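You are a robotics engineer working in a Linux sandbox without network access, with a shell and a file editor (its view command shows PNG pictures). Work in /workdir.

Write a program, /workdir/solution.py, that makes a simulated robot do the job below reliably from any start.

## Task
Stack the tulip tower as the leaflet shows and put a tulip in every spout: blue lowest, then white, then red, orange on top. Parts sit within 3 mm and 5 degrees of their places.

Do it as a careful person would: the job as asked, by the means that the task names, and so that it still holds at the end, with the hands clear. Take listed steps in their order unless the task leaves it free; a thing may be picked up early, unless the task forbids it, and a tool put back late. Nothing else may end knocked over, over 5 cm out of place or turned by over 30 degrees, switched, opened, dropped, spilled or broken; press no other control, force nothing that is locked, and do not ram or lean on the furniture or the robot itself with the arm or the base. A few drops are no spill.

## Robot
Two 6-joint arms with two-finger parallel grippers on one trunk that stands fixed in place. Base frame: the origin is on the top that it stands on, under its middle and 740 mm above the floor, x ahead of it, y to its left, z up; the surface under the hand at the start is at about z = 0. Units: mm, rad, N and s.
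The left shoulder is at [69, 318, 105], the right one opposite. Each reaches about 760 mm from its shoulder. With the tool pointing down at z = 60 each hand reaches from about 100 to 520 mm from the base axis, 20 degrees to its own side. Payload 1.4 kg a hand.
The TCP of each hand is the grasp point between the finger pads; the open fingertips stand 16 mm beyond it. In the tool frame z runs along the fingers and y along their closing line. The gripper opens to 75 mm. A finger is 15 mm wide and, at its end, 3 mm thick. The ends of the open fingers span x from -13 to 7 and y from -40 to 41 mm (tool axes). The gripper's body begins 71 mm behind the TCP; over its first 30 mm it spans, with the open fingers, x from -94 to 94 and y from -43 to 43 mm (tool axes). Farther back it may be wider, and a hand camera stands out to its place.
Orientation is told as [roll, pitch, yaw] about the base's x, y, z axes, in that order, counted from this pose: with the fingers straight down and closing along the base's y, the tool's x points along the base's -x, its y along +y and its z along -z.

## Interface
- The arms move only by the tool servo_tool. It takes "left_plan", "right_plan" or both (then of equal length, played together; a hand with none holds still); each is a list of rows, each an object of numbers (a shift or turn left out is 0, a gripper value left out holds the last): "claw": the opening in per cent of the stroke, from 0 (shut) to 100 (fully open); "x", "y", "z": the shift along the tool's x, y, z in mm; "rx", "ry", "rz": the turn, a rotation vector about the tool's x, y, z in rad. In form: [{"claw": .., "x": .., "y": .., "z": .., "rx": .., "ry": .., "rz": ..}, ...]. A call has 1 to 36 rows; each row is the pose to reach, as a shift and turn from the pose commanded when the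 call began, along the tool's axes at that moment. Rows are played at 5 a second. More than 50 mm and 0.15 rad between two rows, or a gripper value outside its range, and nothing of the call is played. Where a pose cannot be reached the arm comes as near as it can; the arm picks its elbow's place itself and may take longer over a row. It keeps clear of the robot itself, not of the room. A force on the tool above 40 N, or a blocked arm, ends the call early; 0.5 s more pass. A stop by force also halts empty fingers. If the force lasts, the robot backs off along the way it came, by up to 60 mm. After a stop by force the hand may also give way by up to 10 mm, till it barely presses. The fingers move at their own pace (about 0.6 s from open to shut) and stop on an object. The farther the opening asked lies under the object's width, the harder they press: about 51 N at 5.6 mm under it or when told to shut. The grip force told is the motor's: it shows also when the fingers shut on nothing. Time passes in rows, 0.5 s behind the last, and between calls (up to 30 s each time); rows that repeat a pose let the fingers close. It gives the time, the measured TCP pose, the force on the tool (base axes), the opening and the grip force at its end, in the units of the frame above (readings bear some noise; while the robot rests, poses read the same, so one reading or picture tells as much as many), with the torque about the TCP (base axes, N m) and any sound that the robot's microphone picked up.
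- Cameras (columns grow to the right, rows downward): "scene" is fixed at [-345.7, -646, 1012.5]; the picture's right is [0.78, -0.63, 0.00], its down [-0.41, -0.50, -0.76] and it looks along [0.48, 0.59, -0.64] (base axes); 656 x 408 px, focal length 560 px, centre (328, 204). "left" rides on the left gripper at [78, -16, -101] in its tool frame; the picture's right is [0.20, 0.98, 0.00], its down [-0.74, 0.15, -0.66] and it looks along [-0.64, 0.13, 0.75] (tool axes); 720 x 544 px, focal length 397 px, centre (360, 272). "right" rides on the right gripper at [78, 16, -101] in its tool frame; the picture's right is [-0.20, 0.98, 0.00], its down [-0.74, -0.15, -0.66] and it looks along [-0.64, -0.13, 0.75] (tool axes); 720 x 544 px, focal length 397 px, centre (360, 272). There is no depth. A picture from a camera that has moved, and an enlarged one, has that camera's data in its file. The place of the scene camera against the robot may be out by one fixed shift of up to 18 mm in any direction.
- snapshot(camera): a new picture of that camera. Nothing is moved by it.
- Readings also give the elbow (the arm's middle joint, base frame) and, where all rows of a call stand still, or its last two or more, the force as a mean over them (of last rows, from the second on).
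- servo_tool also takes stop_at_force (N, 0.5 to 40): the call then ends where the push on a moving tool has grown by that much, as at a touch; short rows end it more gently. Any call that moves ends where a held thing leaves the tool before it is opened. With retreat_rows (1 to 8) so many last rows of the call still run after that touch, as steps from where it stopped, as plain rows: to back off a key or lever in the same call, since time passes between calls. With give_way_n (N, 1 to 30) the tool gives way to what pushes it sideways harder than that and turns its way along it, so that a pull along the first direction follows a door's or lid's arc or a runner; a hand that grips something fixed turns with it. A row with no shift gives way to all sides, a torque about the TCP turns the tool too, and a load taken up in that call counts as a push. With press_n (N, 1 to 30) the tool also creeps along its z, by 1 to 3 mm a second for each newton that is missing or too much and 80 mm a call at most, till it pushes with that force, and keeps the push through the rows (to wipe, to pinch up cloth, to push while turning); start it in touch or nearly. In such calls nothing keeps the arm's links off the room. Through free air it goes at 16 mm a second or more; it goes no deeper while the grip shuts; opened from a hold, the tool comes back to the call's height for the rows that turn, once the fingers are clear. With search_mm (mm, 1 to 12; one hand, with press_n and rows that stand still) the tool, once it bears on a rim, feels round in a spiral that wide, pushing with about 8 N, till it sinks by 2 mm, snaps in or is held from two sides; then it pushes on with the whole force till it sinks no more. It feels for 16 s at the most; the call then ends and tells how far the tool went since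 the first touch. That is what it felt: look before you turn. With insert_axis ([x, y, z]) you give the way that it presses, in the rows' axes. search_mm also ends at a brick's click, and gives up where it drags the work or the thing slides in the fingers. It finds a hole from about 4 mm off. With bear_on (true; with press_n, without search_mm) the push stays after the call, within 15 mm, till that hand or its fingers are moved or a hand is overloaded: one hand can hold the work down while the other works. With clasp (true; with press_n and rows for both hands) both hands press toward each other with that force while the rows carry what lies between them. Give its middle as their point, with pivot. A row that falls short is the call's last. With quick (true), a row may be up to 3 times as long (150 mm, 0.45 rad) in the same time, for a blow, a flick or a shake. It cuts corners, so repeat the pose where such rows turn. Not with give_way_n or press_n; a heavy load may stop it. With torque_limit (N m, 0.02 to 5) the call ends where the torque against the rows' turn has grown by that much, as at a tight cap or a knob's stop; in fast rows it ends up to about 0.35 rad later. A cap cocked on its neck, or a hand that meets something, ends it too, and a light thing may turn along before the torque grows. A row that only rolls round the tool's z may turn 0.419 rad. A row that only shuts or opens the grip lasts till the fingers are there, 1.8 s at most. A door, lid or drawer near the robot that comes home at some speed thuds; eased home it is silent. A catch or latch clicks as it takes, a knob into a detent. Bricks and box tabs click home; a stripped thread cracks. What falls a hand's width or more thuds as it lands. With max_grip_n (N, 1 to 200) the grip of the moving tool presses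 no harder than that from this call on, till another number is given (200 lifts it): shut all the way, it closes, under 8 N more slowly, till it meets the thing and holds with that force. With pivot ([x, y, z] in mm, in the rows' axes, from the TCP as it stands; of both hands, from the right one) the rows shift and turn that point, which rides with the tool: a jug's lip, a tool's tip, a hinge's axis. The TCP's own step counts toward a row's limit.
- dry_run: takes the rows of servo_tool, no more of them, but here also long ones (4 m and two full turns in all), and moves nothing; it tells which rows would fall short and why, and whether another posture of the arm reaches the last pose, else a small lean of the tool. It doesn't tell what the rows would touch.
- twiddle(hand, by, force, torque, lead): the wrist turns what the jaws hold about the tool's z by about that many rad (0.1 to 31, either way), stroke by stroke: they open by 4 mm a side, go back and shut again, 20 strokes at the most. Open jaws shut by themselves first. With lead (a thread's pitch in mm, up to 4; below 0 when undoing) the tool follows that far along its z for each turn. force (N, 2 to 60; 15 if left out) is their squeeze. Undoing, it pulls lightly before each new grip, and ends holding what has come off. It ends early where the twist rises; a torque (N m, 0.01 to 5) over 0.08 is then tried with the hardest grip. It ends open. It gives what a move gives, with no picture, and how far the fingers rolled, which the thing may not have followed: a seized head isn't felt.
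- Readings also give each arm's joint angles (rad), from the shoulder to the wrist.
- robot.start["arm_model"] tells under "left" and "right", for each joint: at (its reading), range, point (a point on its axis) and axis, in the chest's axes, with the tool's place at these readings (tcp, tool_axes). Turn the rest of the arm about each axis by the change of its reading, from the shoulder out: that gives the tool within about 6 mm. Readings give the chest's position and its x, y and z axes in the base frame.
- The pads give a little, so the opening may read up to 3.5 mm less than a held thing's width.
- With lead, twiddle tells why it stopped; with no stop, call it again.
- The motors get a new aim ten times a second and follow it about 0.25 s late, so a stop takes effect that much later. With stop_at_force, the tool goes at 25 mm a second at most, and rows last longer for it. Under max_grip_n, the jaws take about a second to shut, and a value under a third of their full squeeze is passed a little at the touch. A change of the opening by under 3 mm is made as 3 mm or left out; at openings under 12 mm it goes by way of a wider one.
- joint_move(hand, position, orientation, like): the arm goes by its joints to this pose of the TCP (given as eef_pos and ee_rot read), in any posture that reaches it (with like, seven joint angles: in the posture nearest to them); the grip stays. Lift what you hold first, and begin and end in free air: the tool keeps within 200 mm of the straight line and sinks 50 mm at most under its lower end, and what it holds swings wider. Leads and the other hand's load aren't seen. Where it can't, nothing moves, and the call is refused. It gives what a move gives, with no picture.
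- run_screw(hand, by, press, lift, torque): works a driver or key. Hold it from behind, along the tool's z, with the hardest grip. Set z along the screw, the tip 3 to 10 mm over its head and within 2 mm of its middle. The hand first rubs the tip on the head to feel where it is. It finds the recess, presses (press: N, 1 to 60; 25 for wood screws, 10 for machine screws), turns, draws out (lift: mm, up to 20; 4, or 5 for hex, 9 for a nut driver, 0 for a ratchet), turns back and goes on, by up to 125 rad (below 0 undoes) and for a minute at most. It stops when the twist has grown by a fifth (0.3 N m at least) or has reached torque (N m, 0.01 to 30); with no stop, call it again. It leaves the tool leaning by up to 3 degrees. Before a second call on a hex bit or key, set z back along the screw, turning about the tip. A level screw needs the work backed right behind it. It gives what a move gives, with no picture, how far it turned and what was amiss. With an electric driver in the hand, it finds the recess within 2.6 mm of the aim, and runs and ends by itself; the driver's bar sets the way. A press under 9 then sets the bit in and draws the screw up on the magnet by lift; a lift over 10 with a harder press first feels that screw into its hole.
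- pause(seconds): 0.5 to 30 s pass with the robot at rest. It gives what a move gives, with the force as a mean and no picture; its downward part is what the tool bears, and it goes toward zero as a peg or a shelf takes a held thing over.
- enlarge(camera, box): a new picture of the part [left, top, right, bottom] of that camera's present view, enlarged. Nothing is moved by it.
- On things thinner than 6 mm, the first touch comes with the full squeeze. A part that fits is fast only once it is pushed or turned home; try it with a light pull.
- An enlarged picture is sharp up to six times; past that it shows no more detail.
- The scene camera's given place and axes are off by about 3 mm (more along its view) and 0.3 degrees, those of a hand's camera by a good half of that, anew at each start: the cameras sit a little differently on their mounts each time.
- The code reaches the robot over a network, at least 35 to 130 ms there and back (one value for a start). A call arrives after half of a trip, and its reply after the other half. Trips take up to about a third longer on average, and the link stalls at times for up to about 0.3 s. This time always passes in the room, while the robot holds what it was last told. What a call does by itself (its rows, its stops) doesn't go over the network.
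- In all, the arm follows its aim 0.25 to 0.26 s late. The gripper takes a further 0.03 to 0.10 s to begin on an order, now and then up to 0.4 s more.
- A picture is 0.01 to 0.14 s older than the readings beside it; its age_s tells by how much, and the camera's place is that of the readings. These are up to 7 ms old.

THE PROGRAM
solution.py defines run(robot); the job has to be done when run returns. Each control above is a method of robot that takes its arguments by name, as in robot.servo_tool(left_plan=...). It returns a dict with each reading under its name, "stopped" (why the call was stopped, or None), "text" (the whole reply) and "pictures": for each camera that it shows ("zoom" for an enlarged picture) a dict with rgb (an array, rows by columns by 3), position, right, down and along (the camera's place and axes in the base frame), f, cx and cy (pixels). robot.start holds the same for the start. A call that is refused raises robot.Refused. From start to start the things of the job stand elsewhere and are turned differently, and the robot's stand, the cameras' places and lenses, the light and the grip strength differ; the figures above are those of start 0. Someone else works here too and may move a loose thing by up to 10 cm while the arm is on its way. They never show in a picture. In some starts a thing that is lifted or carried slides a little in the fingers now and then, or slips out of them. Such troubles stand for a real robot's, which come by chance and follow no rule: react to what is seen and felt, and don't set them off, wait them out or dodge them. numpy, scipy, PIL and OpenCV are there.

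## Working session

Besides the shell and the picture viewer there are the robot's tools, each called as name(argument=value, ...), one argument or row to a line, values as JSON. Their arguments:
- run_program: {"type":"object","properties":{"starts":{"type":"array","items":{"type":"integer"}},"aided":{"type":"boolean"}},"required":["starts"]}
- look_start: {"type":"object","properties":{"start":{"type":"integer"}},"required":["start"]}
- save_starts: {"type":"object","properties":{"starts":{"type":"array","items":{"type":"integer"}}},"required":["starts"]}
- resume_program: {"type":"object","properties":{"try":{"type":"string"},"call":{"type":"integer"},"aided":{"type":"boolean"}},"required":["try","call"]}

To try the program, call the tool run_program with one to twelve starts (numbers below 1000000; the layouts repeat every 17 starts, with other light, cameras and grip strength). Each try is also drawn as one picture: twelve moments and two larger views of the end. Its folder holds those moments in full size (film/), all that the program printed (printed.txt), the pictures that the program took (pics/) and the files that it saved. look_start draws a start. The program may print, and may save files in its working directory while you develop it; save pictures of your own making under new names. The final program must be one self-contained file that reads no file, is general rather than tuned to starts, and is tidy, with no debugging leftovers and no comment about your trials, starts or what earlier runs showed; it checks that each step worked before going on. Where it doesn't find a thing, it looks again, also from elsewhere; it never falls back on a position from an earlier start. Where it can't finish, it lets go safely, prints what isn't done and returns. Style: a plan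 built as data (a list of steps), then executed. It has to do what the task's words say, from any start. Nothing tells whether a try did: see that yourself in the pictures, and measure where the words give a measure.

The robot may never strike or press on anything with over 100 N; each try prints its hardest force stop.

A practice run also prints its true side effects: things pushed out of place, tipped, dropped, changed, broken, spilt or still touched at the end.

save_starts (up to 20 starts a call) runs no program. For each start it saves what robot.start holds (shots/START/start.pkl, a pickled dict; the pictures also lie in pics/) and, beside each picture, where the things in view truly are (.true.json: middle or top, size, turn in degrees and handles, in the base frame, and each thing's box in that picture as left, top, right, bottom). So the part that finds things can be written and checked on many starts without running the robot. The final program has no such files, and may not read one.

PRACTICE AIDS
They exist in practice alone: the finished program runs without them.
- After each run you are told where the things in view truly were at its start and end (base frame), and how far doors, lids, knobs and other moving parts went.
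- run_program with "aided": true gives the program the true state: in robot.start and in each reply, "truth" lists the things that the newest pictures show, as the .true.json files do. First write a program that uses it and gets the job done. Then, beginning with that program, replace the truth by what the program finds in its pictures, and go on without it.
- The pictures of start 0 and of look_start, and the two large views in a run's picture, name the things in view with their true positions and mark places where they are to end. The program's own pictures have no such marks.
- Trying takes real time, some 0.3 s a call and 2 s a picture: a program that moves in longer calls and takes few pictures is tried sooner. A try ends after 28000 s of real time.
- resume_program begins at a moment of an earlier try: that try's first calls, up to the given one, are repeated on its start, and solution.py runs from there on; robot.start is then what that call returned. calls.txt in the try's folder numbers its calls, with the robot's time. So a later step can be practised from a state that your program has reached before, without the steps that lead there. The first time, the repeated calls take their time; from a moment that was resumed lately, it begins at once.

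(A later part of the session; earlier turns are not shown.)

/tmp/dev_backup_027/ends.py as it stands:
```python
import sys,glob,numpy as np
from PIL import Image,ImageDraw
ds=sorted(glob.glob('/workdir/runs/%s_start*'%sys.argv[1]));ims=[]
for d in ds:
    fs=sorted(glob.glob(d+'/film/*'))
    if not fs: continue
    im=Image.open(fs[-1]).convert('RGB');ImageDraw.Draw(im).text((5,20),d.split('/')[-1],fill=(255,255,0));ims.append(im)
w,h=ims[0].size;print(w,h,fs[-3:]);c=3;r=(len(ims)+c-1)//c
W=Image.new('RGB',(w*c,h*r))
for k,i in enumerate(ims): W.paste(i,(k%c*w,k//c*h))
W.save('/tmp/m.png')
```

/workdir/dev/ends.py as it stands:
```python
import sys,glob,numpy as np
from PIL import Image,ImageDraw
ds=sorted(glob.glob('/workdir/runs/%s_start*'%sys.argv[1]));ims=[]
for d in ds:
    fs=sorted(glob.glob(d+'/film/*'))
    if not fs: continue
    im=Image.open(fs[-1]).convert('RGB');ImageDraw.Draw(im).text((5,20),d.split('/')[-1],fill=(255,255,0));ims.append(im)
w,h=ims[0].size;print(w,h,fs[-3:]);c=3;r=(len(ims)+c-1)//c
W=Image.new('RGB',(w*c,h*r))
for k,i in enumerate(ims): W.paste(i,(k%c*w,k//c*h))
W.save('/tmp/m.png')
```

run_program(
  starts=[230,224,238,239,240,241,242,243,244,245,246,247],
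)

```text
start 230: the program ran to its end; ended at 1486 s after 814 calls; force stops 0; side effects: none; picture: runs/030_start230/film.png
truly, at the start (base frame, mm): large tower tier middle [270.0, -49.0, 29.0], turned -36.0 degrees; medium tower tier middle [544.0, 420.0, 29.0], turned -116.0 degrees; small tower tier middle [371.0, 337.0, 29.0], turned -107.0 degrees; tower spire middle [161.0, 216.0, 35.0], turned -96.0 degrees; blue wooden tulip middle [241.0, 486.0, 66.0], turned -57.0 degrees; blue wooden tulip middle [385.0, -169.0, 66.0], turned -95.0 degrees; blue wooden tulip middle [343.0, 498.0, 66.0], turned -57.0 degrees; blue wooden tulip middle [335.0, -211.0, 66.0], turned -95.0 degrees; white wooden tulip middle [305.0, 473.0, 66.0], turned -57.0 degrees; white wooden tulip middle [293.0, -161.0, 66.0], turned -95.0 degrees; white wooden tulip middle [357.0, 561.0, 66.0], turned -57.0 degrees; white wooden tulip middle [427.0, -219.0, 66.0], turned -95.0 degrees; red wooden tulip middle [318.0, 536.0, 66.0], turned -57.0 degrees; red wooden tulip middle [284.0, -207.0, 66.0], turned -95.0 degrees; red wooden tulip middle [382.0, 523.0, 66.0], turned -57.0 degrees; red wooden tulip middle [339.0, -165.0, 66.0], turned -95.0 degrees
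truly, at the end (base frame, mm): large tower tier middle [341.0, 150.0, 80.0], turned 0.0 degrees; medium tower tier middle [342.0, 150.0, 130.0], turned 180.0 degrees; small tower tier middle [342.0, 150.0, 180.0], turned -91.0 degrees; tower spire middle [341.0, 149.0, 236.0], turned -91.0 degrees; blue wooden tulip middle [284.0, 207.0, 117.0], turned -93.0 degrees; blue wooden tulip middle [284.0, 93.0, 117.0], turned -27.0 degrees; blue wooden tulip middle [398.0, 207.0, 117.0], turned -97.0 degrees; blue wooden tulip middle [398.0, 93.0, 117.0], turned -83.0 degrees; white wooden tulip middle [289.0, 203.0, 167.0], turned -42.0 degrees; white wooden tulip middle [394.0, 96.0, 167.0], turned -51.0 degrees; white wooden tulip middle [395.0, 202.0, 167.0], turned -63.0 degrees; white wooden tulip middle [288.0, 97.0, 167.0], turned -32.0 degrees; red wooden tulip middle [294.0, 200.0, 217.0], turned -98.0 degrees; red wooden tulip middle [391.0, 100.0, 217.0], turned -42.0 degrees; red wooden tulip middle [392.0, 198.0, 217.0], turned -97.0 degrees; red wooden tulip middle [293.0, 101.0, 217.0], turned -53.0 degrees
Trying again, as the medium tier is not where it was.
Trying again, as the left arm stopped: it fell short.
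Trying again, as the left arm stopped: it fell short.
Trying again, as the left arm stopped: it fell short.
The tower is stacked, with a tulip in every spout.

start 224: the program ran to its end; ended at 1169 s after 640 calls; force stops 0; side effects: none; picture: runs/030_start224/film.png
truly, at the start (base frame, mm): large tower tier middle [140.0, -95.0, 29.0], turned -122.0 degrees; medium tower tier middle [328.0, 232.0, 29.0], turned 179.0 degrees; small tower tier middle [136.0, 143.0, 29.0], turned 65.0 degrees; tower spire middle [502.0, 113.0, 35.0], turned -123.0 degrees; blue wooden tulip middle [280.0, 400.0, 66.0], turned -78.0 degrees; blue wooden tulip middle [368.0, -307.0, 66.0], turned -119.0 degrees; blue wooden tulip middle [379.0, 374.0, 66.0], turned -78.0 degrees; blue wooden tulip middle [305.0, -325.0, 66.0], turned -119.0 degrees; white wooden tulip middle [334.0, 365.0, 66.0], turned -78.0 degrees; white wooden tulip middle [287.0, -263.0, 66.0], turned -119.0 degrees; white wooden tulip middle [415.0, 429.0, 66.0], turned -78.0 degrees; white wooden tulip middle [386.0, -370.0, 66.0], turned -119.0 degrees; red wooden tulip middle [370.0, 420.0, 66.0], turned -78.0 degrees; red wooden tulip middle [261.0, -300.0, 66.0], turned -119.0 degrees; red wooden tulip middle [424.0, 384.0, 66.0], turned -78.0 degrees; red wooden tulip middle [328.0, -285.0, 66.0], turned -119.0 degrees
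truly, at the end (base frame, mm): large tower tier middle [341.0, 49.0, 80.0], turned -90.0 degrees; medium tower tier middle [342.0, 48.0, 130.0], turned -180.0 degrees; small tower tier middle [342.0, 48.0, 180.0], turned 91.0 degrees; tower spire middle [343.0, 48.0, 236.0], turned -89.0 degrees; blue wooden tulip middle [284.0, 107.0, 117.0], turned -125.0 degrees; blue wooden tulip middle [284.0, -8.0, 117.0], turned -31.0 degrees; blue wooden tulip middle [398.0, 106.0, 117.0], turned -97.0 degrees; blue wooden tulip middle [398.0, -7.0, 117.0], turned -83.0 degrees; white wooden tulip middle [288.0, 101.0, 167.0], turned -83.0 degrees; white wooden tulip middle [395.0, -4.0, 167.0], turned -39.0 degrees; white wooden tulip middle [395.0, 101.0, 167.0], turned -72.0 degrees; white wooden tulip middle [288.0, -4.0, 167.0], turned -1.0 degrees; red wooden tulip middle [293.0, 96.0, 217.0], turned -134.0 degrees; red wooden tulip middle [293.0, -1.0, 217.0], turned -62.0 degrees; red wooden tulip middle [390.0, 98.0, 217.0], turned -173.0 degrees; red wooden tulip middle [392.0, 0.0, 217.0], turned -75.0 degrees
The tower is stacked, with a tulip in every spout.

start 238: the program ran to its end; ended at 1177 s after 643 calls; force stops 0; side effects: none; picture: runs/030_start238/film.png
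truly, at the start (base frame, mm): large tower tier middle [140.0, 34.0, 29.0], turned -172.0 degrees; medium tower tier middle [432.0, 218.0, 29.0], turned -9.0 degrees; small tower tier middle [513.0, 347.0, 29.0], turned -11.0 degrees; tower spire middle [331.0, 260.0, 35.0], turned 34.0 degrees; blue wooden tulip middle [198.0, 406.0, 66.0], turned -60.0 degrees; blue wooden tulip middle [273.0, -85.0, 66.0], turned -77.0 degrees; blue wooden tulip middle [301.0, 412.0, 66.0], turned -60.0 degrees; blue wooden tulip middle [238.0, -140.0, 66.0], turned -77.0 degrees; white wooden tulip middle [261.0, 389.0, 66.0], turned -60.0 degrees; white wooden tulip middle [183.0, -105.0, 66.0], turned -77.0 degrees; white wooden tulip middle [318.0, 475.0, 66.0], turned -60.0 degrees; white wooden tulip middle [328.0, -119.0, 66.0], turned -77.0 degrees; red wooden tulip middle [278.0, 452.0, 66.0], turned -60.0 degrees; red wooden tulip middle [189.0, -151.0, 66.0], turned -77.0 degrees; red wooden tulip middle [341.0, 435.0, 66.0], turned -60.0 degrees; red wooden tulip middle [228.0, -95.0, 66.0], turned -77.0 degrees
truly, at the end (base frame, mm): large tower tier middle [290.0, 150.0, 80.0], turned -90.0 degrees; medium tower tier middle [289.0, 151.0, 130.0], turned 1.0 degrees; small tower tier middle [289.0, 152.0, 180.0], turned 0.0 degrees; tower spire middle [288.0, 152.0, 236.0], turned 0.0 degrees; blue wooden tulip middle [346.0, 208.0, 117.0], turned -129.0 degrees; blue wooden tulip middle [233.0, 93.0, 117.0], turned -24.0 degrees; blue wooden tulip middle [233.0, 207.0, 117.0], turned -92.0 degrees; blue wooden tulip middle [347.0, 93.0, 117.0], turned -88.0 degrees; white wooden tulip middle [235.0, 203.0, 167.0], turned -83.0 degrees; white wooden tulip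 middle [237.0, 97.0, 167.0], turned -89.0 degrees; white wooden tulip middle [342.0, 204.0, 167.0], turned -74.0 degrees; white wooden tulip middle [343.0, 99.0, 167.0], turned -39.0 degrees; red wooden tulip middle [239.0, 200.0, 217.0], turned -122.0 degrees; red wooden tulip middle [240.0, 102.0, 217.0], turned -53.0 degrees; red wooden tulip middle [338.0, 201.0, 217.0], turned -96.0 degrees; red wooden tulip middle [339.0, 103.0, 217.0], turned -83.0 degrees
The tower is stacked, with a tulip in every spout.

start 239: the program ran to its end; ended at 1159 s after 659 calls; force stops 0; side effects: none; picture: runs/030_start239/film.png
truly, at the start (base frame, mm): large tower tier middle [121.0, -124.0, 29.0], turned -125.0 degrees; medium tower tier middle [445.0, 128.0, 29.0], turned -6.0 degrees; small tower tier middle [199.0, 64.0, 29.0], turned -160.0 degrees; tower spire middle [474.0, -99.0, 35.0], turned 150.0 degrees; blue wooden tulip middle [325.0, 295.0, 66.0], turned -61.0 degrees; blue wooden tulip middle [264.0, -393.0, 66.0], turned -118.0 degrees; blue wooden tulip middle [428.0, 300.0, 66.0], turned -61.0 degrees; blue wooden tulip middle [202.0, -413.0, 66.0], turned -118.0 degrees; white wooden tulip middle [387.0, 278.0, 66.0], turned -61.0 degrees; white wooden tulip middle [182.0, -351.0, 66.0], turned -118.0 degrees; white wooden tulip middle [445.0, 363.0, 66.0], turned -61.0 degrees; white wooden tulip middle [283.0, -455.0, 66.0], turned -118.0 degrees; red wooden tulip middle [405.0, 340.0, 66.0], turned -61.0 degrees; red wooden tulip middle [157.0, -389.0, 66.0], turned -118.0 degrees; red wooden tulip middle [468.0, 323.0, 66.0], turned -61.0 degrees; red wooden tulip middle [223.0, -372.0, 66.0], turned -118.0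 degrees
truly, at the end (base frame, mm): large tower tier middle [341.0, -51.0, 80.0], turned -180.0 degrees; medium tower tier middle [342.0, -51.0, 130.0], turned -90.0 degrees; small tower tier middle [342.0, -51.0, 180.0], turned -180.0 degrees; tower spire middle [343.0, -51.0, 236.0], turned 90.0 degrees; blue wooden tulip middle [398.0, 6.0, 117.0], turned -71.0 degrees; blue wooden tulip middle [398.0, -108.0, 117.0], turned -92.0 degrees; blue wooden tulip middle [284.0, 6.0, 117.0], turned -149.0 degrees; blue wooden tulip middle [284.0, -108.0, 117.0], turned -55.0 degrees; white wooden tulip middle [288.0, 2.0, 167.0], turned -84.0 degrees; white wooden tulip middle [395.0, -104.0, 167.0], turned -50.0 degrees; white wooden tulip middle [394.0, 2.0, 167.0], turned -159.0 degrees; white wooden tulip middle [289.0, -105.0, 167.0], turned -27.0 degrees; red wooden tulip middle [293.0, -2.0, 217.0], turned -123.0 degrees; red wooden tulip middle [294.0, -101.0, 217.0], turned -27.0 degrees; red wooden tulip middle [392.0, -2.0, 217.0], turned -96.0 degrees; red wooden tulip middle [391.0, -101.0, 217.0], turned -6.0 degrees
The tower is stacked, with a tulip in every spout.

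start 240: the program ran to its end; ended at 1223 s after 684 calls; force stops 0; side effects: none; picture: runs/030_start240/film.png
truly, at the start (base frame, mm): large tower tier middle [151.0, 444.0, 29.0], turned -150.0 degrees; medium tower tier middle [435.0, 570.0, 29.0], turned 47.0 degrees; small tower tier middle [438.0, 201.0, 29.0], turned -93.0 degrees; tower spire middle [383.0, -60.0, 35.0], turned -61.0 degrees; blue wooden tulip middle [183.0, 621.0, 66.0], turned -93.0 degrees; blue wooden tulip middle [263.0, 13.0, 66.0], turned -84.0 degrees; blue wooden tulip middle [273.0, 571.0, 66.0], turned -93.0 degrees; blue wooden tulip middle [222.0, -37.0, 66.0], turned -84.0 degrees; white wooden tulip middle [227.0, 573.0, 66.0], turned -93.0 degrees; white wooden tulip middle [171.0, 3.0, 66.0], turned -84.0 degrees; white wooden tulip middle [321.0, 615.0, 66.0], turned -93.0 degrees; white wooden tulip middle [313.0, -28.0, 66.0], turned -84.0 degrees; red wooden tulip middle [275.0, 617.0, 66.0], turned -93.0 degrees; red wooden tulip middle [171.0, -43.0, 66.0], turned -84.0 degrees; red wooden tulip middle [319.0, 569.0, 66.0], turned -93.0 degrees; red wooden tulip middle [217.0, 8.0, 66.0], turned -84.0 degrees
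truly, at the end (base frame, mm): large tower tier middle [290.0, 300.0, 80.0], turned 90.0 degrees; medium tower tier middle [289.0, 300.0, 130.0], turned 1.0 degrees; small tower tier middle [289.0, 301.0, 180.0], turned -89.0 degrees; tower spire middle [288.0, 301.0, 236.0], turned 1.0 degrees; blue wooden tulip middle [232.0, 357.0, 117.0], turned -40.0 degrees; blue wooden tulip middle [347.0, 357.0, 117.0], turned -3.0 degrees; blue wooden tulip middle [346.0, 243.0, 117.0], turned 173.0 degrees; blue wooden tulip middle [233.0, 243.0, 117.0], turned -19.0 degrees; white wooden tulip middle [341.0, 354.0, 167.0], turned -130.0 degrees; white wooden tulip middle [343.0, 247.0, 167.0], turned -124.0 degrees; white wooden tulip middle [236.0, 353.0, 167.0], turned -124.0 degrees; white wooden tulip middle [237.0, 246.0, 167.0], turned -16.0 degrees; red wooden tulip middle [239.0, 350.0, 217.0], turned -6.0 degrees; red wooden tulip middle [339.0, 252.0, 217.0], turned -81.0 degrees; red wooden tulip middle [338.0, 350.0, 217.0], turned -96.0 degrees; red wooden tulip middle [240.0, 251.0, 217.0], turned -62.0 degrees
The tower is stacked, with a tulip in every spout.

start 241: the program ran to its end; ended at 1193 s after 677 calls; force stops 0; side effects: none; picture: runs/030_start241/film.png
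truly, at the start (base frame, mm): large tower tier middle [140.0, -95.0, 29.0], turned -122.0 degrees; medium tower tier middle [328.0, 232.0, 29.0], turned 179.0 degrees; small tower tier middle [136.0, 143.0, 29.0], turned 65.0 degrees; tower spire middle [502.0, 113.0, 35.0], turned -123.0 degrees; blue wooden tulip middle [280.0, 400.0, 66.0], turned -78.0 degrees; blue wooden tulip middle [368.0, -307.0, 66.0], turned -119.0 degrees; blue wooden tulip middle [379.0, 374.0, 66.0], turned -78.0 degrees; blue wooden tulip middle [305.0, -325.0, 66.0], turned -119.0 degrees; white wooden tulip middle [334.0, 365.0, 66.0], turned -78.0 degrees; white wooden tulip middle [287.0, -263.0, 66.0], turned -119.0 degrees; white wooden tulip middle [415.0, 429.0, 66.0], turned -78.0 degrees; white wooden tulip middle [386.0, -370.0, 66.0], turned -119.0 degrees; red wooden tulip middle [370.0, 420.0, 66.0], turned -78.0 degrees; red wooden tulip middle [261.0, -300.0, 66.0], turned -119.0 degrees; red wooden tulip middle [424.0, 384.0, 66.0], turned -78.0 degrees; red wooden tulip middle [328.0, -285.0, 66.0], turned -119.0 degrees
truly, at the end (base frame, mm): large tower tier middle [341.0, 50.0, 80.0], turned -90.0 degrees; medium tower tier middle [341.0, 50.0, 130.0], turned -180.0 degrees; small tower tier middle [341.0, 49.0, 180.0], turned 92.0 degrees; tower spire middle [340.0, 49.0, 236.0], turned -88.0 degrees; blue wooden tulip middle [284.0, 107.0, 118.0], turned -137.0 degrees; blue wooden tulip middle [284.0, -7.0, 117.0], turned -31.0 degrees; blue wooden tulip middle [398.0, 107.0, 117.0], turned -87.0 degrees; blue wooden tulip middle [398.0, -8.0, 117.0], turned -93.0 degrees; white wooden tulip middle [288.0, 102.0, 167.0], turned -83.0 degrees; white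 wooden tulip middle [395.0, -3.0, 167.0], turned -83.0 degrees; white wooden tulip middle [394.0, 102.0, 167.0], turned -73.0 degrees; white wooden tulip middle [288.0, -4.0, 167.0], turned 5.0 degrees; red wooden tulip middle [388.0, 100.0, 217.0], turned -166.0 degrees; red wooden tulip middle [294.0, -1.0, 217.0], turned -58.0 degrees; red wooden tulip middle [291.0, 97.0, 217.0], turned -123.0 degrees; red wooden tulip middle [392.0, 2.0, 217.0], turned -73.0 degrees
Trying again, as the medium tier is not where it was.
The tower is stacked, with a tulip in every spout.

start 242: the program ran to its end; ended at 1332 s after 718 calls; force stops 0; side effects: none; picture: runs/030_start242/film.png
truly, at the start (base frame, mm): large tower tier middle [335.0, 100.0, 29.0], turned 0.0 degrees; medium tower tier middle [479.0, 275.0, 29.0], turned 149.0 degrees; small tower tier middle [222.0, 417.0, 29.0], turned -164.0 degrees; tower spire middle [479.0, 90.0, 35.0], turned -101.0 degrees; blue wooden tulip middle [244.0, 576.0, 66.0], turned -87.0 degrees; blue wooden tulip middle [309.0, -42.0, 66.0], turned -118.0 degrees; blue wooden tulip middle [339.0, 535.0, 66.0], turned -87.0 degrees; blue wooden tulip middle [247.0, -61.0, 66.0], turned -118.0 degrees; white wooden tulip middle [293.0, 532.0, 66.0], turned -87.0 degrees; white wooden tulip middle [227.0, 1.0, 66.0], turned -118.0 degrees; white wooden tulip middle [382.0, 583.0, 66.0], turned -87.0 degrees; white wooden tulip middle [328.0, -104.0, 66.0], turned -118.0 degrees; red wooden tulip middle [336.0, 581.0, 66.0], turned -87.0 degrees; red wooden tulip middle [202.0, -37.0, 66.0], turned -118.0 degrees; red wooden tulip middle [384.0, 537.0, 66.0], turned -87.0 degrees; red wooden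 tulip middle [268.0, -20.0, 66.0], turned -118.0 degrees
truly, at the end (base frame, mm): large tower tier middle [339.0, 251.0, 80.0], turned 0.0 degrees; medium tower tier middle [339.0, 251.0, 130.0], turned -180.0 degrees; small tower tier middle [339.0, 252.0, 180.0], turned -180.0 degrees; tower spire middle [338.0, 253.0, 236.0], turned -180.0 degrees; blue wooden tulip middle [282.0, 308.0, 117.0], turned -83.0 degrees; blue wooden tulip middle [396.0, 194.0, 118.0], turned -136.0 degrees; blue wooden tulip middle [396.0, 308.0, 117.0], turned -87.0 degrees; blue wooden tulip middle [282.0, 194.0, 117.0], turned -97.0 degrees; white wooden tulip middle [392.0, 305.0, 167.0], turned -140.0 degrees; white wooden tulip middle [286.0, 198.0, 167.0], turned -147.0 degrees; white wooden tulip middle [285.0, 304.0, 167.0], turned -83.0 degrees; white wooden tulip middle [392.0, 198.0, 167.0], turned -124.0 degrees; red wooden tulip middle [290.0, 301.0, 217.0], turned -100.0 degrees; red wooden tulip middle [388.0, 203.0, 217.0], turned -124.0 degrees; red wooden tulip middle [388.0, 301.0, 217.0], turned -96.0 degrees; red wooden tulip middle [290.0, 203.0, 217.0], turned -125.0 degrees
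The spire has slipped from the hand.
Trying again, as the left arm stopped: stopped in row 7 (left hand): the held thing left the tool; the commanded pose is now the measured one.
The red tulip has slipped from the hand.
Trying again, as the right arm stopped: stopped in row 13 (right hand): the held thing left the tool; the commanded pose is now the measured one.
The tower is stacked, with a tulip in every spout.

start 243: the program ran to its end; ended at 1150 s after 653 calls; force stops 0; side effects: none; picture: runs/030_start243/film.png
truly, at the start (base frame, mm): large tower tier middle [315.0, -26.0, 29.0], turned -138.0 degrees; medium tower tier middle [476.0, 486.0, 29.0], turned -156.0 degrees; small tower tier middle [464.0, 295.0, 29.0], turned -167.0 degrees; tower spire middle [219.0, 138.0, 35.0], turned 41.0 degrees; blue wooden tulip middle [176.0, 444.0, 66.0], turned -75.0 degrees; blue wooden tulip middle [414.0, -163.0, 66.0], turned -80.0 degrees; blue wooden tulip middle [277.0, 424.0, 66.0], turned -75.0 degrees; blue wooden tulip middle [377.0, -216.0, 66.0], turned -80.0 degrees; white wooden tulip middle [232.0, 412.0, 66.0], turned -75.0 degrees; white wooden tulip middle [323.0, -179.0, 66.0], turned -80.0 degrees; white wooden tulip middle [309.0, 480.0, 66.0], turned -75.0 degrees; white wooden tulip middle [467.0, -200.0, 66.0], turned -80.0 degrees; red wooden tulip middle [265.0, 468.0, 66.0], turned -75.0 degrees; red wooden tulip middle [327.0, -225.0, 66.0], turned -80.0 degrees; red wooden tulip middle [321.0, 436.0, 66.0], turned -75.0 degrees; red wooden tulip middle [369.0, -171.0, 66.0], turned -80.0 degrees
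truly, at the end (base frame, mm): large tower tier middle [341.0, 151.0, 80.0], turned -90.0 degrees; medium tower tier middle [341.0, 150.0, 130.0], turned 180.0 degrees; small tower tier middle [340.0, 150.0, 180.0], turned 179.0 degrees; tower spire middle [340.0, 151.0, 236.0], turned 89.0 degrees; blue wooden tulip middle [284.0, 208.0, 117.0], turned -93.0 degrees; blue wooden tulip middle [398.0, 94.0, 117.0], turned -82.0 degrees; blue wooden tulip middle [398.0, 207.0, 117.0], turned -97.0 degrees; blue wooden tulip middle [283.0, 94.0, 117.0], turned -34.0 degrees; white wooden tulip middle [395.0, 202.0, 167.0], turned -141.0 degrees; white wooden tulip middle [393.0, 96.0, 167.0], turned -7.0 degrees; white wooden tulip middle [289.0, 204.0, 167.0], turned -125.0 degrees; white wooden tulip middle [288.0, 97.0, 167.0], turned -31.0 degrees; red wooden tulip middle [292.0, 200.0, 217.0], turned -107.0 degrees; red wooden tulip middle [389.0, 101.0, 217.0], turned -39.0 degrees; red wooden tulip middle [390.0, 199.0, 217.0], turned -97.0 degrees; red wooden tulip middle [290.0, 102.0, 217.0], turned -35.0 degrees
Trying again, as the left arm stopped: it fell short.
The tower is stacked, with a tulip in every spout.

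start 244: the program ran to its end; ended at 1259 s after 713 calls; force stops 0; side effects: none; picture: runs/030_start244/film.png
truly, at the start (base frame, mm): large tower tier middle [172.0, 170.0, 29.0], turned -77.0 degrees; medium tower tier middle [445.0, 408.0, 29.0], turned -77.0 degrees; small tower tier middle [386.0, 622.0, 29.0], turned -52.0 degrees; tower spire middle [219.0, 18.0, 35.0], turned -69.0 degrees; blue wooden tulip middle [161.0, 449.0, 66.0], turned -76.0 degrees; blue wooden tulip middle [426.0, -148.0, 66.0], turned -88.0 degrees; blue wooden tulip middle [262.0, 426.0, 66.0], turned -76.0 degrees; blue wooden tulip middle [382.0, -196.0, 66.0], turned -88.0 degrees; white wooden tulip middle [217.0, 415.0, 66.0], turned -76.0 degrees; white wooden tulip middle [334.0, -152.0, 66.0], turned -88.0 degrees; white wooden tulip middle [295.0, 482.0, 66.0], turned -76.0 degrees; white wooden tulip middle [474.0, -192.0, 66.0], turned -88.0 degrees; red wooden tulip middle [251.0, 471.0, 66.0], turned -76.0 degrees; red wooden tulip middle [331.0, -198.0, 66.0], turned -88.0 degrees; red wooden tulip middle [306.0, 437.0, 66.0], turned -76.0 degrees; red wooden tulip middle [380.0, -150.0, 66.0], turned -88.0 degrees
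truly, at the end (base frame, mm): large tower tier middle [341.0, 150.0, 80.0], turned -89.0 degrees; medium tower tier middle [341.0, 149.0, 130.0], turned -90.0 degrees; small tower tier middle [340.0, 149.0, 180.0], turned -90.0 degrees; tower spire middle [340.0, 150.0, 236.0], turned 0.0 degrees; blue wooden tulip middle [283.0, 206.0, 118.0], turned -102.0 degrees; blue wooden tulip middle [399.0, 94.0, 117.0], turned -83.0 degrees; blue wooden tulip middle [397.0, 208.0, 117.0], turned -87.0 degrees; blue wooden tulip middle [284.0, 92.0, 117.0], turned -34.0 degrees; white wooden tulip middle [394.0, 203.0, 167.0], turned -140.0 degrees; white wooden tulip middle [394.0, 96.0, 167.0], turned -52.0 degrees; white wooden tulip middle [288.0, 202.0, 167.0], turned -126.0 degrees; white wooden tulip middle [289.0, 96.0, 167.0], turned -27.0 degrees; red wooden tulip middle [291.0, 198.0, 217.0], turned -118.0 degrees; red wooden tulip middle [389.0, 100.0, 217.0], turned -53.0 degrees; red wooden tulip middle [389.0, 198.0, 217.0], turned -91.0 degrees; red wooden tulip middle [292.0, 100.0, 217.0], turned -47.0 degrees
The tower is stacked, with a tulip in every spout.

start 245: the program ran to its end; ended at 1353 s after 718 calls; force stops 0; side effects: none; picture: runs/030_start245/film.png
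truly, at the start (base frame, mm): large tower tier middle [193.0, 143.0, 29.0], turned -20.0 degrees; medium tower tier middle [229.0, 457.0, 29.0], turned 39.0 degrees; small tower tier middle [114.0, 457.0, 31.0], turned -137.0 degrees; tower spire middle [122.0, -141.0, 35.0], turned -133.0 degrees; blue wooden tulip middle [129.0, 626.0, 66.0], turned -97.0 degrees; blue wooden tulip middle [306.0, 10.0, 66.0], turned -91.0 degrees; blue wooden tulip middle [214.0, 569.0, 66.0], turned -97.0 degrees; blue wooden tulip middle [259.0, -35.0, 66.0], turned -91.0 degrees; white wooden tulip middle [169.0, 575.0, 66.0], turned -97.0 degrees; white wooden tulip middle [214.0, 12.0, 66.0], turned -91.0 degrees; white wooden tulip middle [266.0, 609.0, 66.0], turned -97.0 degrees; white wooden tulip middle [351.0, -36.0, 66.0], turned -91.0 degrees; red wooden tulip middle [220.0, 615.0, 66.0], turned -97.0 degrees; red wooden tulip middle [208.0, -34.0, 66.0], turned -91.0 degrees; red wooden tulip middle [260.0, 563.0, 66.0], turned -97.0 degrees; red wooden tulip middle [260.0, 11.0, 66.0], turned -91.0 degrees
truly, at the end (base frame, mm): large tower tier middle [240.0, 300.0, 80.0], turned -1.0 degrees; medium tower tier middle [239.0, 301.0, 130.0], turned -1.0 degrees; small tower tier middle [240.0, 302.0, 180.0], turned -90.0 degrees; tower spire middle [240.0, 302.0, 236.0], turned -90.0 degrees; blue wooden tulip middle [183.0, 358.0, 117.0], turned -84.0 degrees; blue wooden tulip middle [296.0, 243.0, 118.0], turned -138.0 degrees; blue wooden tulip middle [298.0, 356.0, 117.0], turned 177.0 degrees; blue wooden tulip middle [181.0, 245.0, 117.0], turned -4.0 degrees; white wooden tulip middle [294.0, 353.0, 167.0], turned -141.0 degrees; white wooden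 tulip middle [292.0, 248.0, 167.0], turned -118.0 degrees; white wooden tulip middle [187.0, 355.0, 167.0], turned -111.0 degrees; white wooden tulip middle [186.0, 249.0, 167.0], turned -88.0 degrees; red wooden tulip middle [289.0, 351.0, 217.0], turned 153.0 degrees; red wooden tulip middle [191.0, 253.0, 217.0], turned -58.0 degrees; red wooden tulip middle [191.0, 351.0, 217.0], turned -98.0 degrees; red wooden tulip middle [289.0, 252.0, 217.0], turned -89.0 degrees
Trying again, as the left arm stopped: it fell short.
The tower is stacked, with a tulip in every spout.

start 246: the program ran to its end; ended at 1238 s after 678 calls; force stops 0; side effects: none; picture: runs/030_start246/film.png
truly, at the start (base frame, mm): large tower tier middle [414.0, 108.0, 29.0], turned 171.0 degrees; medium tower tier middle [441.0, 420.0, 29.0], turned -82.0 degrees; small tower tier middle [198.0, 298.0, 29.0], turned 164.0 degrees; tower spire middle [172.0, 197.0, 35.0], turned -1.0 degrees; blue wooden tulip middle [175.0, 540.0, 66.0], turned -109.0 degrees; blue wooden tulip middle [256.0, 45.0, 66.0], turned -79.0 degrees; blue wooden tulip middle [247.0, 467.0, 66.0], turned -109.0 degrees; blue wooden tulip middle [220.0, -9.0, 66.0], turned -79.0 degrees; white wooden tulip middle [203.0, 482.0, 66.0], turned -109.0 degrees; white wooden tulip middle [165.0, 27.0, 66.0], turned -79.0 degrees; white wooden tulip middle [305.0, 496.0, 66.0], turned -109.0 degrees; white wooden tulip middle [310.0, 9.0, 66.0], turned -79.0 degrees; red wooden tulip middle [262.0, 510.0, 66.0], turned -109.0 degrees; red wooden tulip middle [170.0, -19.0, 66.0], turned -79.0 degrees; red wooden tulip middle [291.0, 452.0, 66.0], turned -109.0 degrees; red wooden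 tulip middle [211.0, 36.0, 66.0], turned -79.0 degrees
truly, at the end (base frame, mm): large tower tier middle [340.0, 249.0, 80.0], turned -180.0 degrees; medium tower tier middle [339.0, 250.0, 130.0], turned -89.0 degrees; small tower tier middle [340.0, 249.0, 180.0], turned 91.0 degrees; tower spire middle [339.0, 250.0, 236.0], turned 1.0 degrees; blue wooden tulip middle [283.0, 307.0, 117.0], turned 130.0 degrees; blue wooden tulip middle [283.0, 192.0, 117.0], turned -129.0 degrees; blue wooden tulip middle [396.0, 307.0, 117.0], turned -173.0 degrees; blue wooden tulip middle [397.0, 193.0, 117.0], turned -145.0 degrees; white wooden tulip middle [391.0, 304.0, 167.0], turned -172.0 degrees; white wooden tulip middle [393.0, 197.0, 167.0], turned -6.0 degrees; white wooden tulip middle [285.0, 301.0, 167.0], turned -116.0 degrees; white wooden tulip middle [288.0, 195.0, 167.0], turned -26.0 degrees; red wooden tulip middle [290.0, 297.0, 217.0], turned -92.0 degrees; red wooden tulip middle [390.0, 201.0, 217.0], turned -105.0 degrees; red wooden tulip middle [388.0, 299.0, 217.0], turned -139.0 degrees; red wooden tulip middle [292.0, 199.0, 217.0], turned -59.0 degrees
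The tower is stacked, with a tulip in every spout.

start 247: the program ran to its end; ended at 1338 s after 761 calls; force stops 0; side effects: none; picture: runs/030_start247/film.png
truly, at the start (base frame, mm): large tower tier middle [270.0, -49.0, 29.0], turned -36.0 degrees; medium tower tier middle [544.0, 420.0, 29.0], turned -116.0 degrees; small tower tier middle [371.0, 337.0, 29.0], turned -107.0 degrees; tower spire middle [161.0, 216.0, 35.0], turned -96.0 degrees; blue wooden tulip middle [241.0, 486.0, 66.0], turned -57.0 degrees; blue wooden tulip middle [385.0, -169.0, 66.0], turned -95.0 degrees; blue wooden tulip middle [343.0, 498.0, 66.0], turned -57.0 degrees; blue wooden tulip middle [335.0, -211.0, 66.0], turned -95.0 degrees; white wooden tulip middle [305.0, 473.0, 66.0], turned -57.0 degrees; white wooden tulip middle [293.0, -161.0, 66.0], turned -95.0 degrees; white wooden tulip middle [357.0, 561.0, 66.0], turned -57.0 degrees; white wooden tulip middle [427.0, -219.0, 66.0], turned -95.0 degrees; red wooden tulip middle [318.0, 536.0, 66.0], turned -57.0 degrees; red wooden tulip middle [284.0, -207.0, 66.0], turned -95.0 degrees; red wooden tulip middle [382.0, 523.0, 66.0], turned -57.0 degrees; red wooden tulip middle [339.0, -165.0, 66.0], turned -95.0 degrees
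truly, at the end (base frame, mm): large tower tier middle [341.0, 149.0, 80.0], turned 0.0 degrees; medium tower tier middle [342.0, 149.0, 130.0], turned -89.0 degrees; small tower tier middle [341.0, 150.0, 180.0], turned -88.0 degrees; tower spire middle [341.0, 150.0, 236.0], turned -88.0 degrees; blue wooden tulip middle [284.0, 206.0, 117.0], turned -117.0 degrees; blue wooden tulip middle [284.0, 92.0, 117.0], turned -27.0 degrees; blue wooden tulip middle [398.0, 206.0, 117.0], turned -97.0 degrees; blue wooden tulip middle [398.0, 93.0, 117.0], turned -83.0 degrees; white wooden tulip middle [288.0, 202.0, 167.0], turned -39.0 degrees; white wooden tulip middle [395.0, 97.0, 167.0], turned -83.0 degrees; white wooden tulip middle [394.0, 203.0, 167.0], turned -86.0 degrees; white wooden tulip middle [289.0, 96.0, 167.0], turned -27.0 degrees; red wooden tulip middle [291.0, 198.0, 217.0], turned -93.0 degrees; red wooden tulip middle [294.0, 99.0, 217.0], turned -54.0 degrees; red wooden tulip middle [389.0, 200.0, 217.0], turned -95.0 degrees; red wooden tulip middle [392.0, 103.0, 217.0], turned -82.0 degrees
Trying again, as the left arm stopped: it fell short.
Trying again, as the left arm stopped: it fell short.
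Trying again, as the left arm stopped: it fell short.
Trying again, as the left arm stopped: it fell short.
The tower is stacked, with a tulip in every spout.
```

```bash
cd /workdir/runs; for s in 230 224; do grep -h "INJ\|READ" 030_start$s/dev.log | cut -c1-150; done; grep -c READ 030_*/dev.log | tr '\n' ' '; echo; for s in 230 247; do grep -h "ITEM [slm]\|TROUB" 030_start$s/dev.log | cut -c1-150; done;  python /workdir/dev/ends.py 030
```

```text
INJECT turn
READ 12 calls ['red', 'blu', 'whi', 'whi', 'red', 'yel', 'blu']
READ 28 calls ['red', 'blu', 'tul', 'tul', 'whi', 'red', 'tul']
READ 21 calls ['whi', 'red', 'blu', 'ora', 'red', 'blu', 'yel', 'whi']
INJECT shift
READ 22 calls ['whi', 'yel', 'blu', 'red', 'ora', 'blu', 'red', 'whi']
READ 12 calls ['red', 'blu', 'whi', 'whi', 'red', 'yel', 'blu']
030_start224/dev.log:2 030_start230/dev.log:3 030_start238/dev.log:2 030_start239/dev.log:2 030_start240/dev.log:2 030_start241/dev.log:2 030_start242/dev.log:2 030_start243/dev.log:2 030_start244/dev.log:2 030_start245/dev.log:2 030_start246/dev.log:2 030_start247/dev.log:2 
ITEM large tier right 30 0+0 plinth call 104 cpu 93 real 517
ITEM medium tier left 30 1+0 large tier call 145 cpu 107 real 650
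TROUBLE 154 Trying again, as the medium tier is not where it was.
ITEM medium tier left 20 0+0 large tier call 158 cpu 110 real 682
ITEM small tier left 30 0+0 medium tier call 194 cpu 129 real 806
ITEM spire left 32 7+5 small tier call 225 cpu 142 real 905
TROUBLE 235 Trying again, as the left arm stopped: it fell short.
ITEM spire left 32 13+6 small tier call 235 cpu 144 real 928
TROUBLE 244 Trying again, as the left arm stopped: it fell short.
ITEM spire left 32 69+6 small tier call 244 cpu 147 real 946
TROUBLE 253 Trying again, as the left arm stopped: it fell short.
ITEM spire right 40 0+0 None call 253 cpu 151 real 969
ITEM spire left 32 0+5 small tier call 282 cpu 171 real 1085
TROUBLE 814 The tower is stacked, with a tulip in every spout.
ITEM large tier right 30 0+0 plinth call 66 cpu 58 real 338
ITEM medium tier left 30 1+0 large tier call 95 cpu 71 real 424
ITEM small tier left 30 0+0 medium tier call 129 cpu 83 real 519
ITEM spire left 32 7+5 small tier call 159 cpu 97 real 631
TROUBLE 169 Trying again, as the left arm stopped: it fell short.
ITEM spire left 32 13+5 small tier call 169 cpu 100 real 656
TROUBLE 178 Trying again, as the left arm stopped: it fell short.
ITEM spire left 40 14+5 small tier call 178 cpu 102 real 677
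TROUBLE 185 Trying again, as the left arm stopped: it fell short.
ITEM spire left 32 116+6 small tier call 185 cpu 103 real 691
TROUBLE 194 Trying again, as the left arm stopped: it fell short.
ITEM spire right 40 1+0 None call 194 cpu 108 real 713
ITEM spire left 32 0+4 small tier call 226 cpu 127 real 840
TROUBLE 761 The tower is stacked, with a tulip in every spout.
640 400 ['/workdir/runs/030_start247/film/09_970s.png', '/workdir/runs/030_start247/film/10_1203s.png', '/workdir/runs/030_start247/film/11_1338s.png']
```

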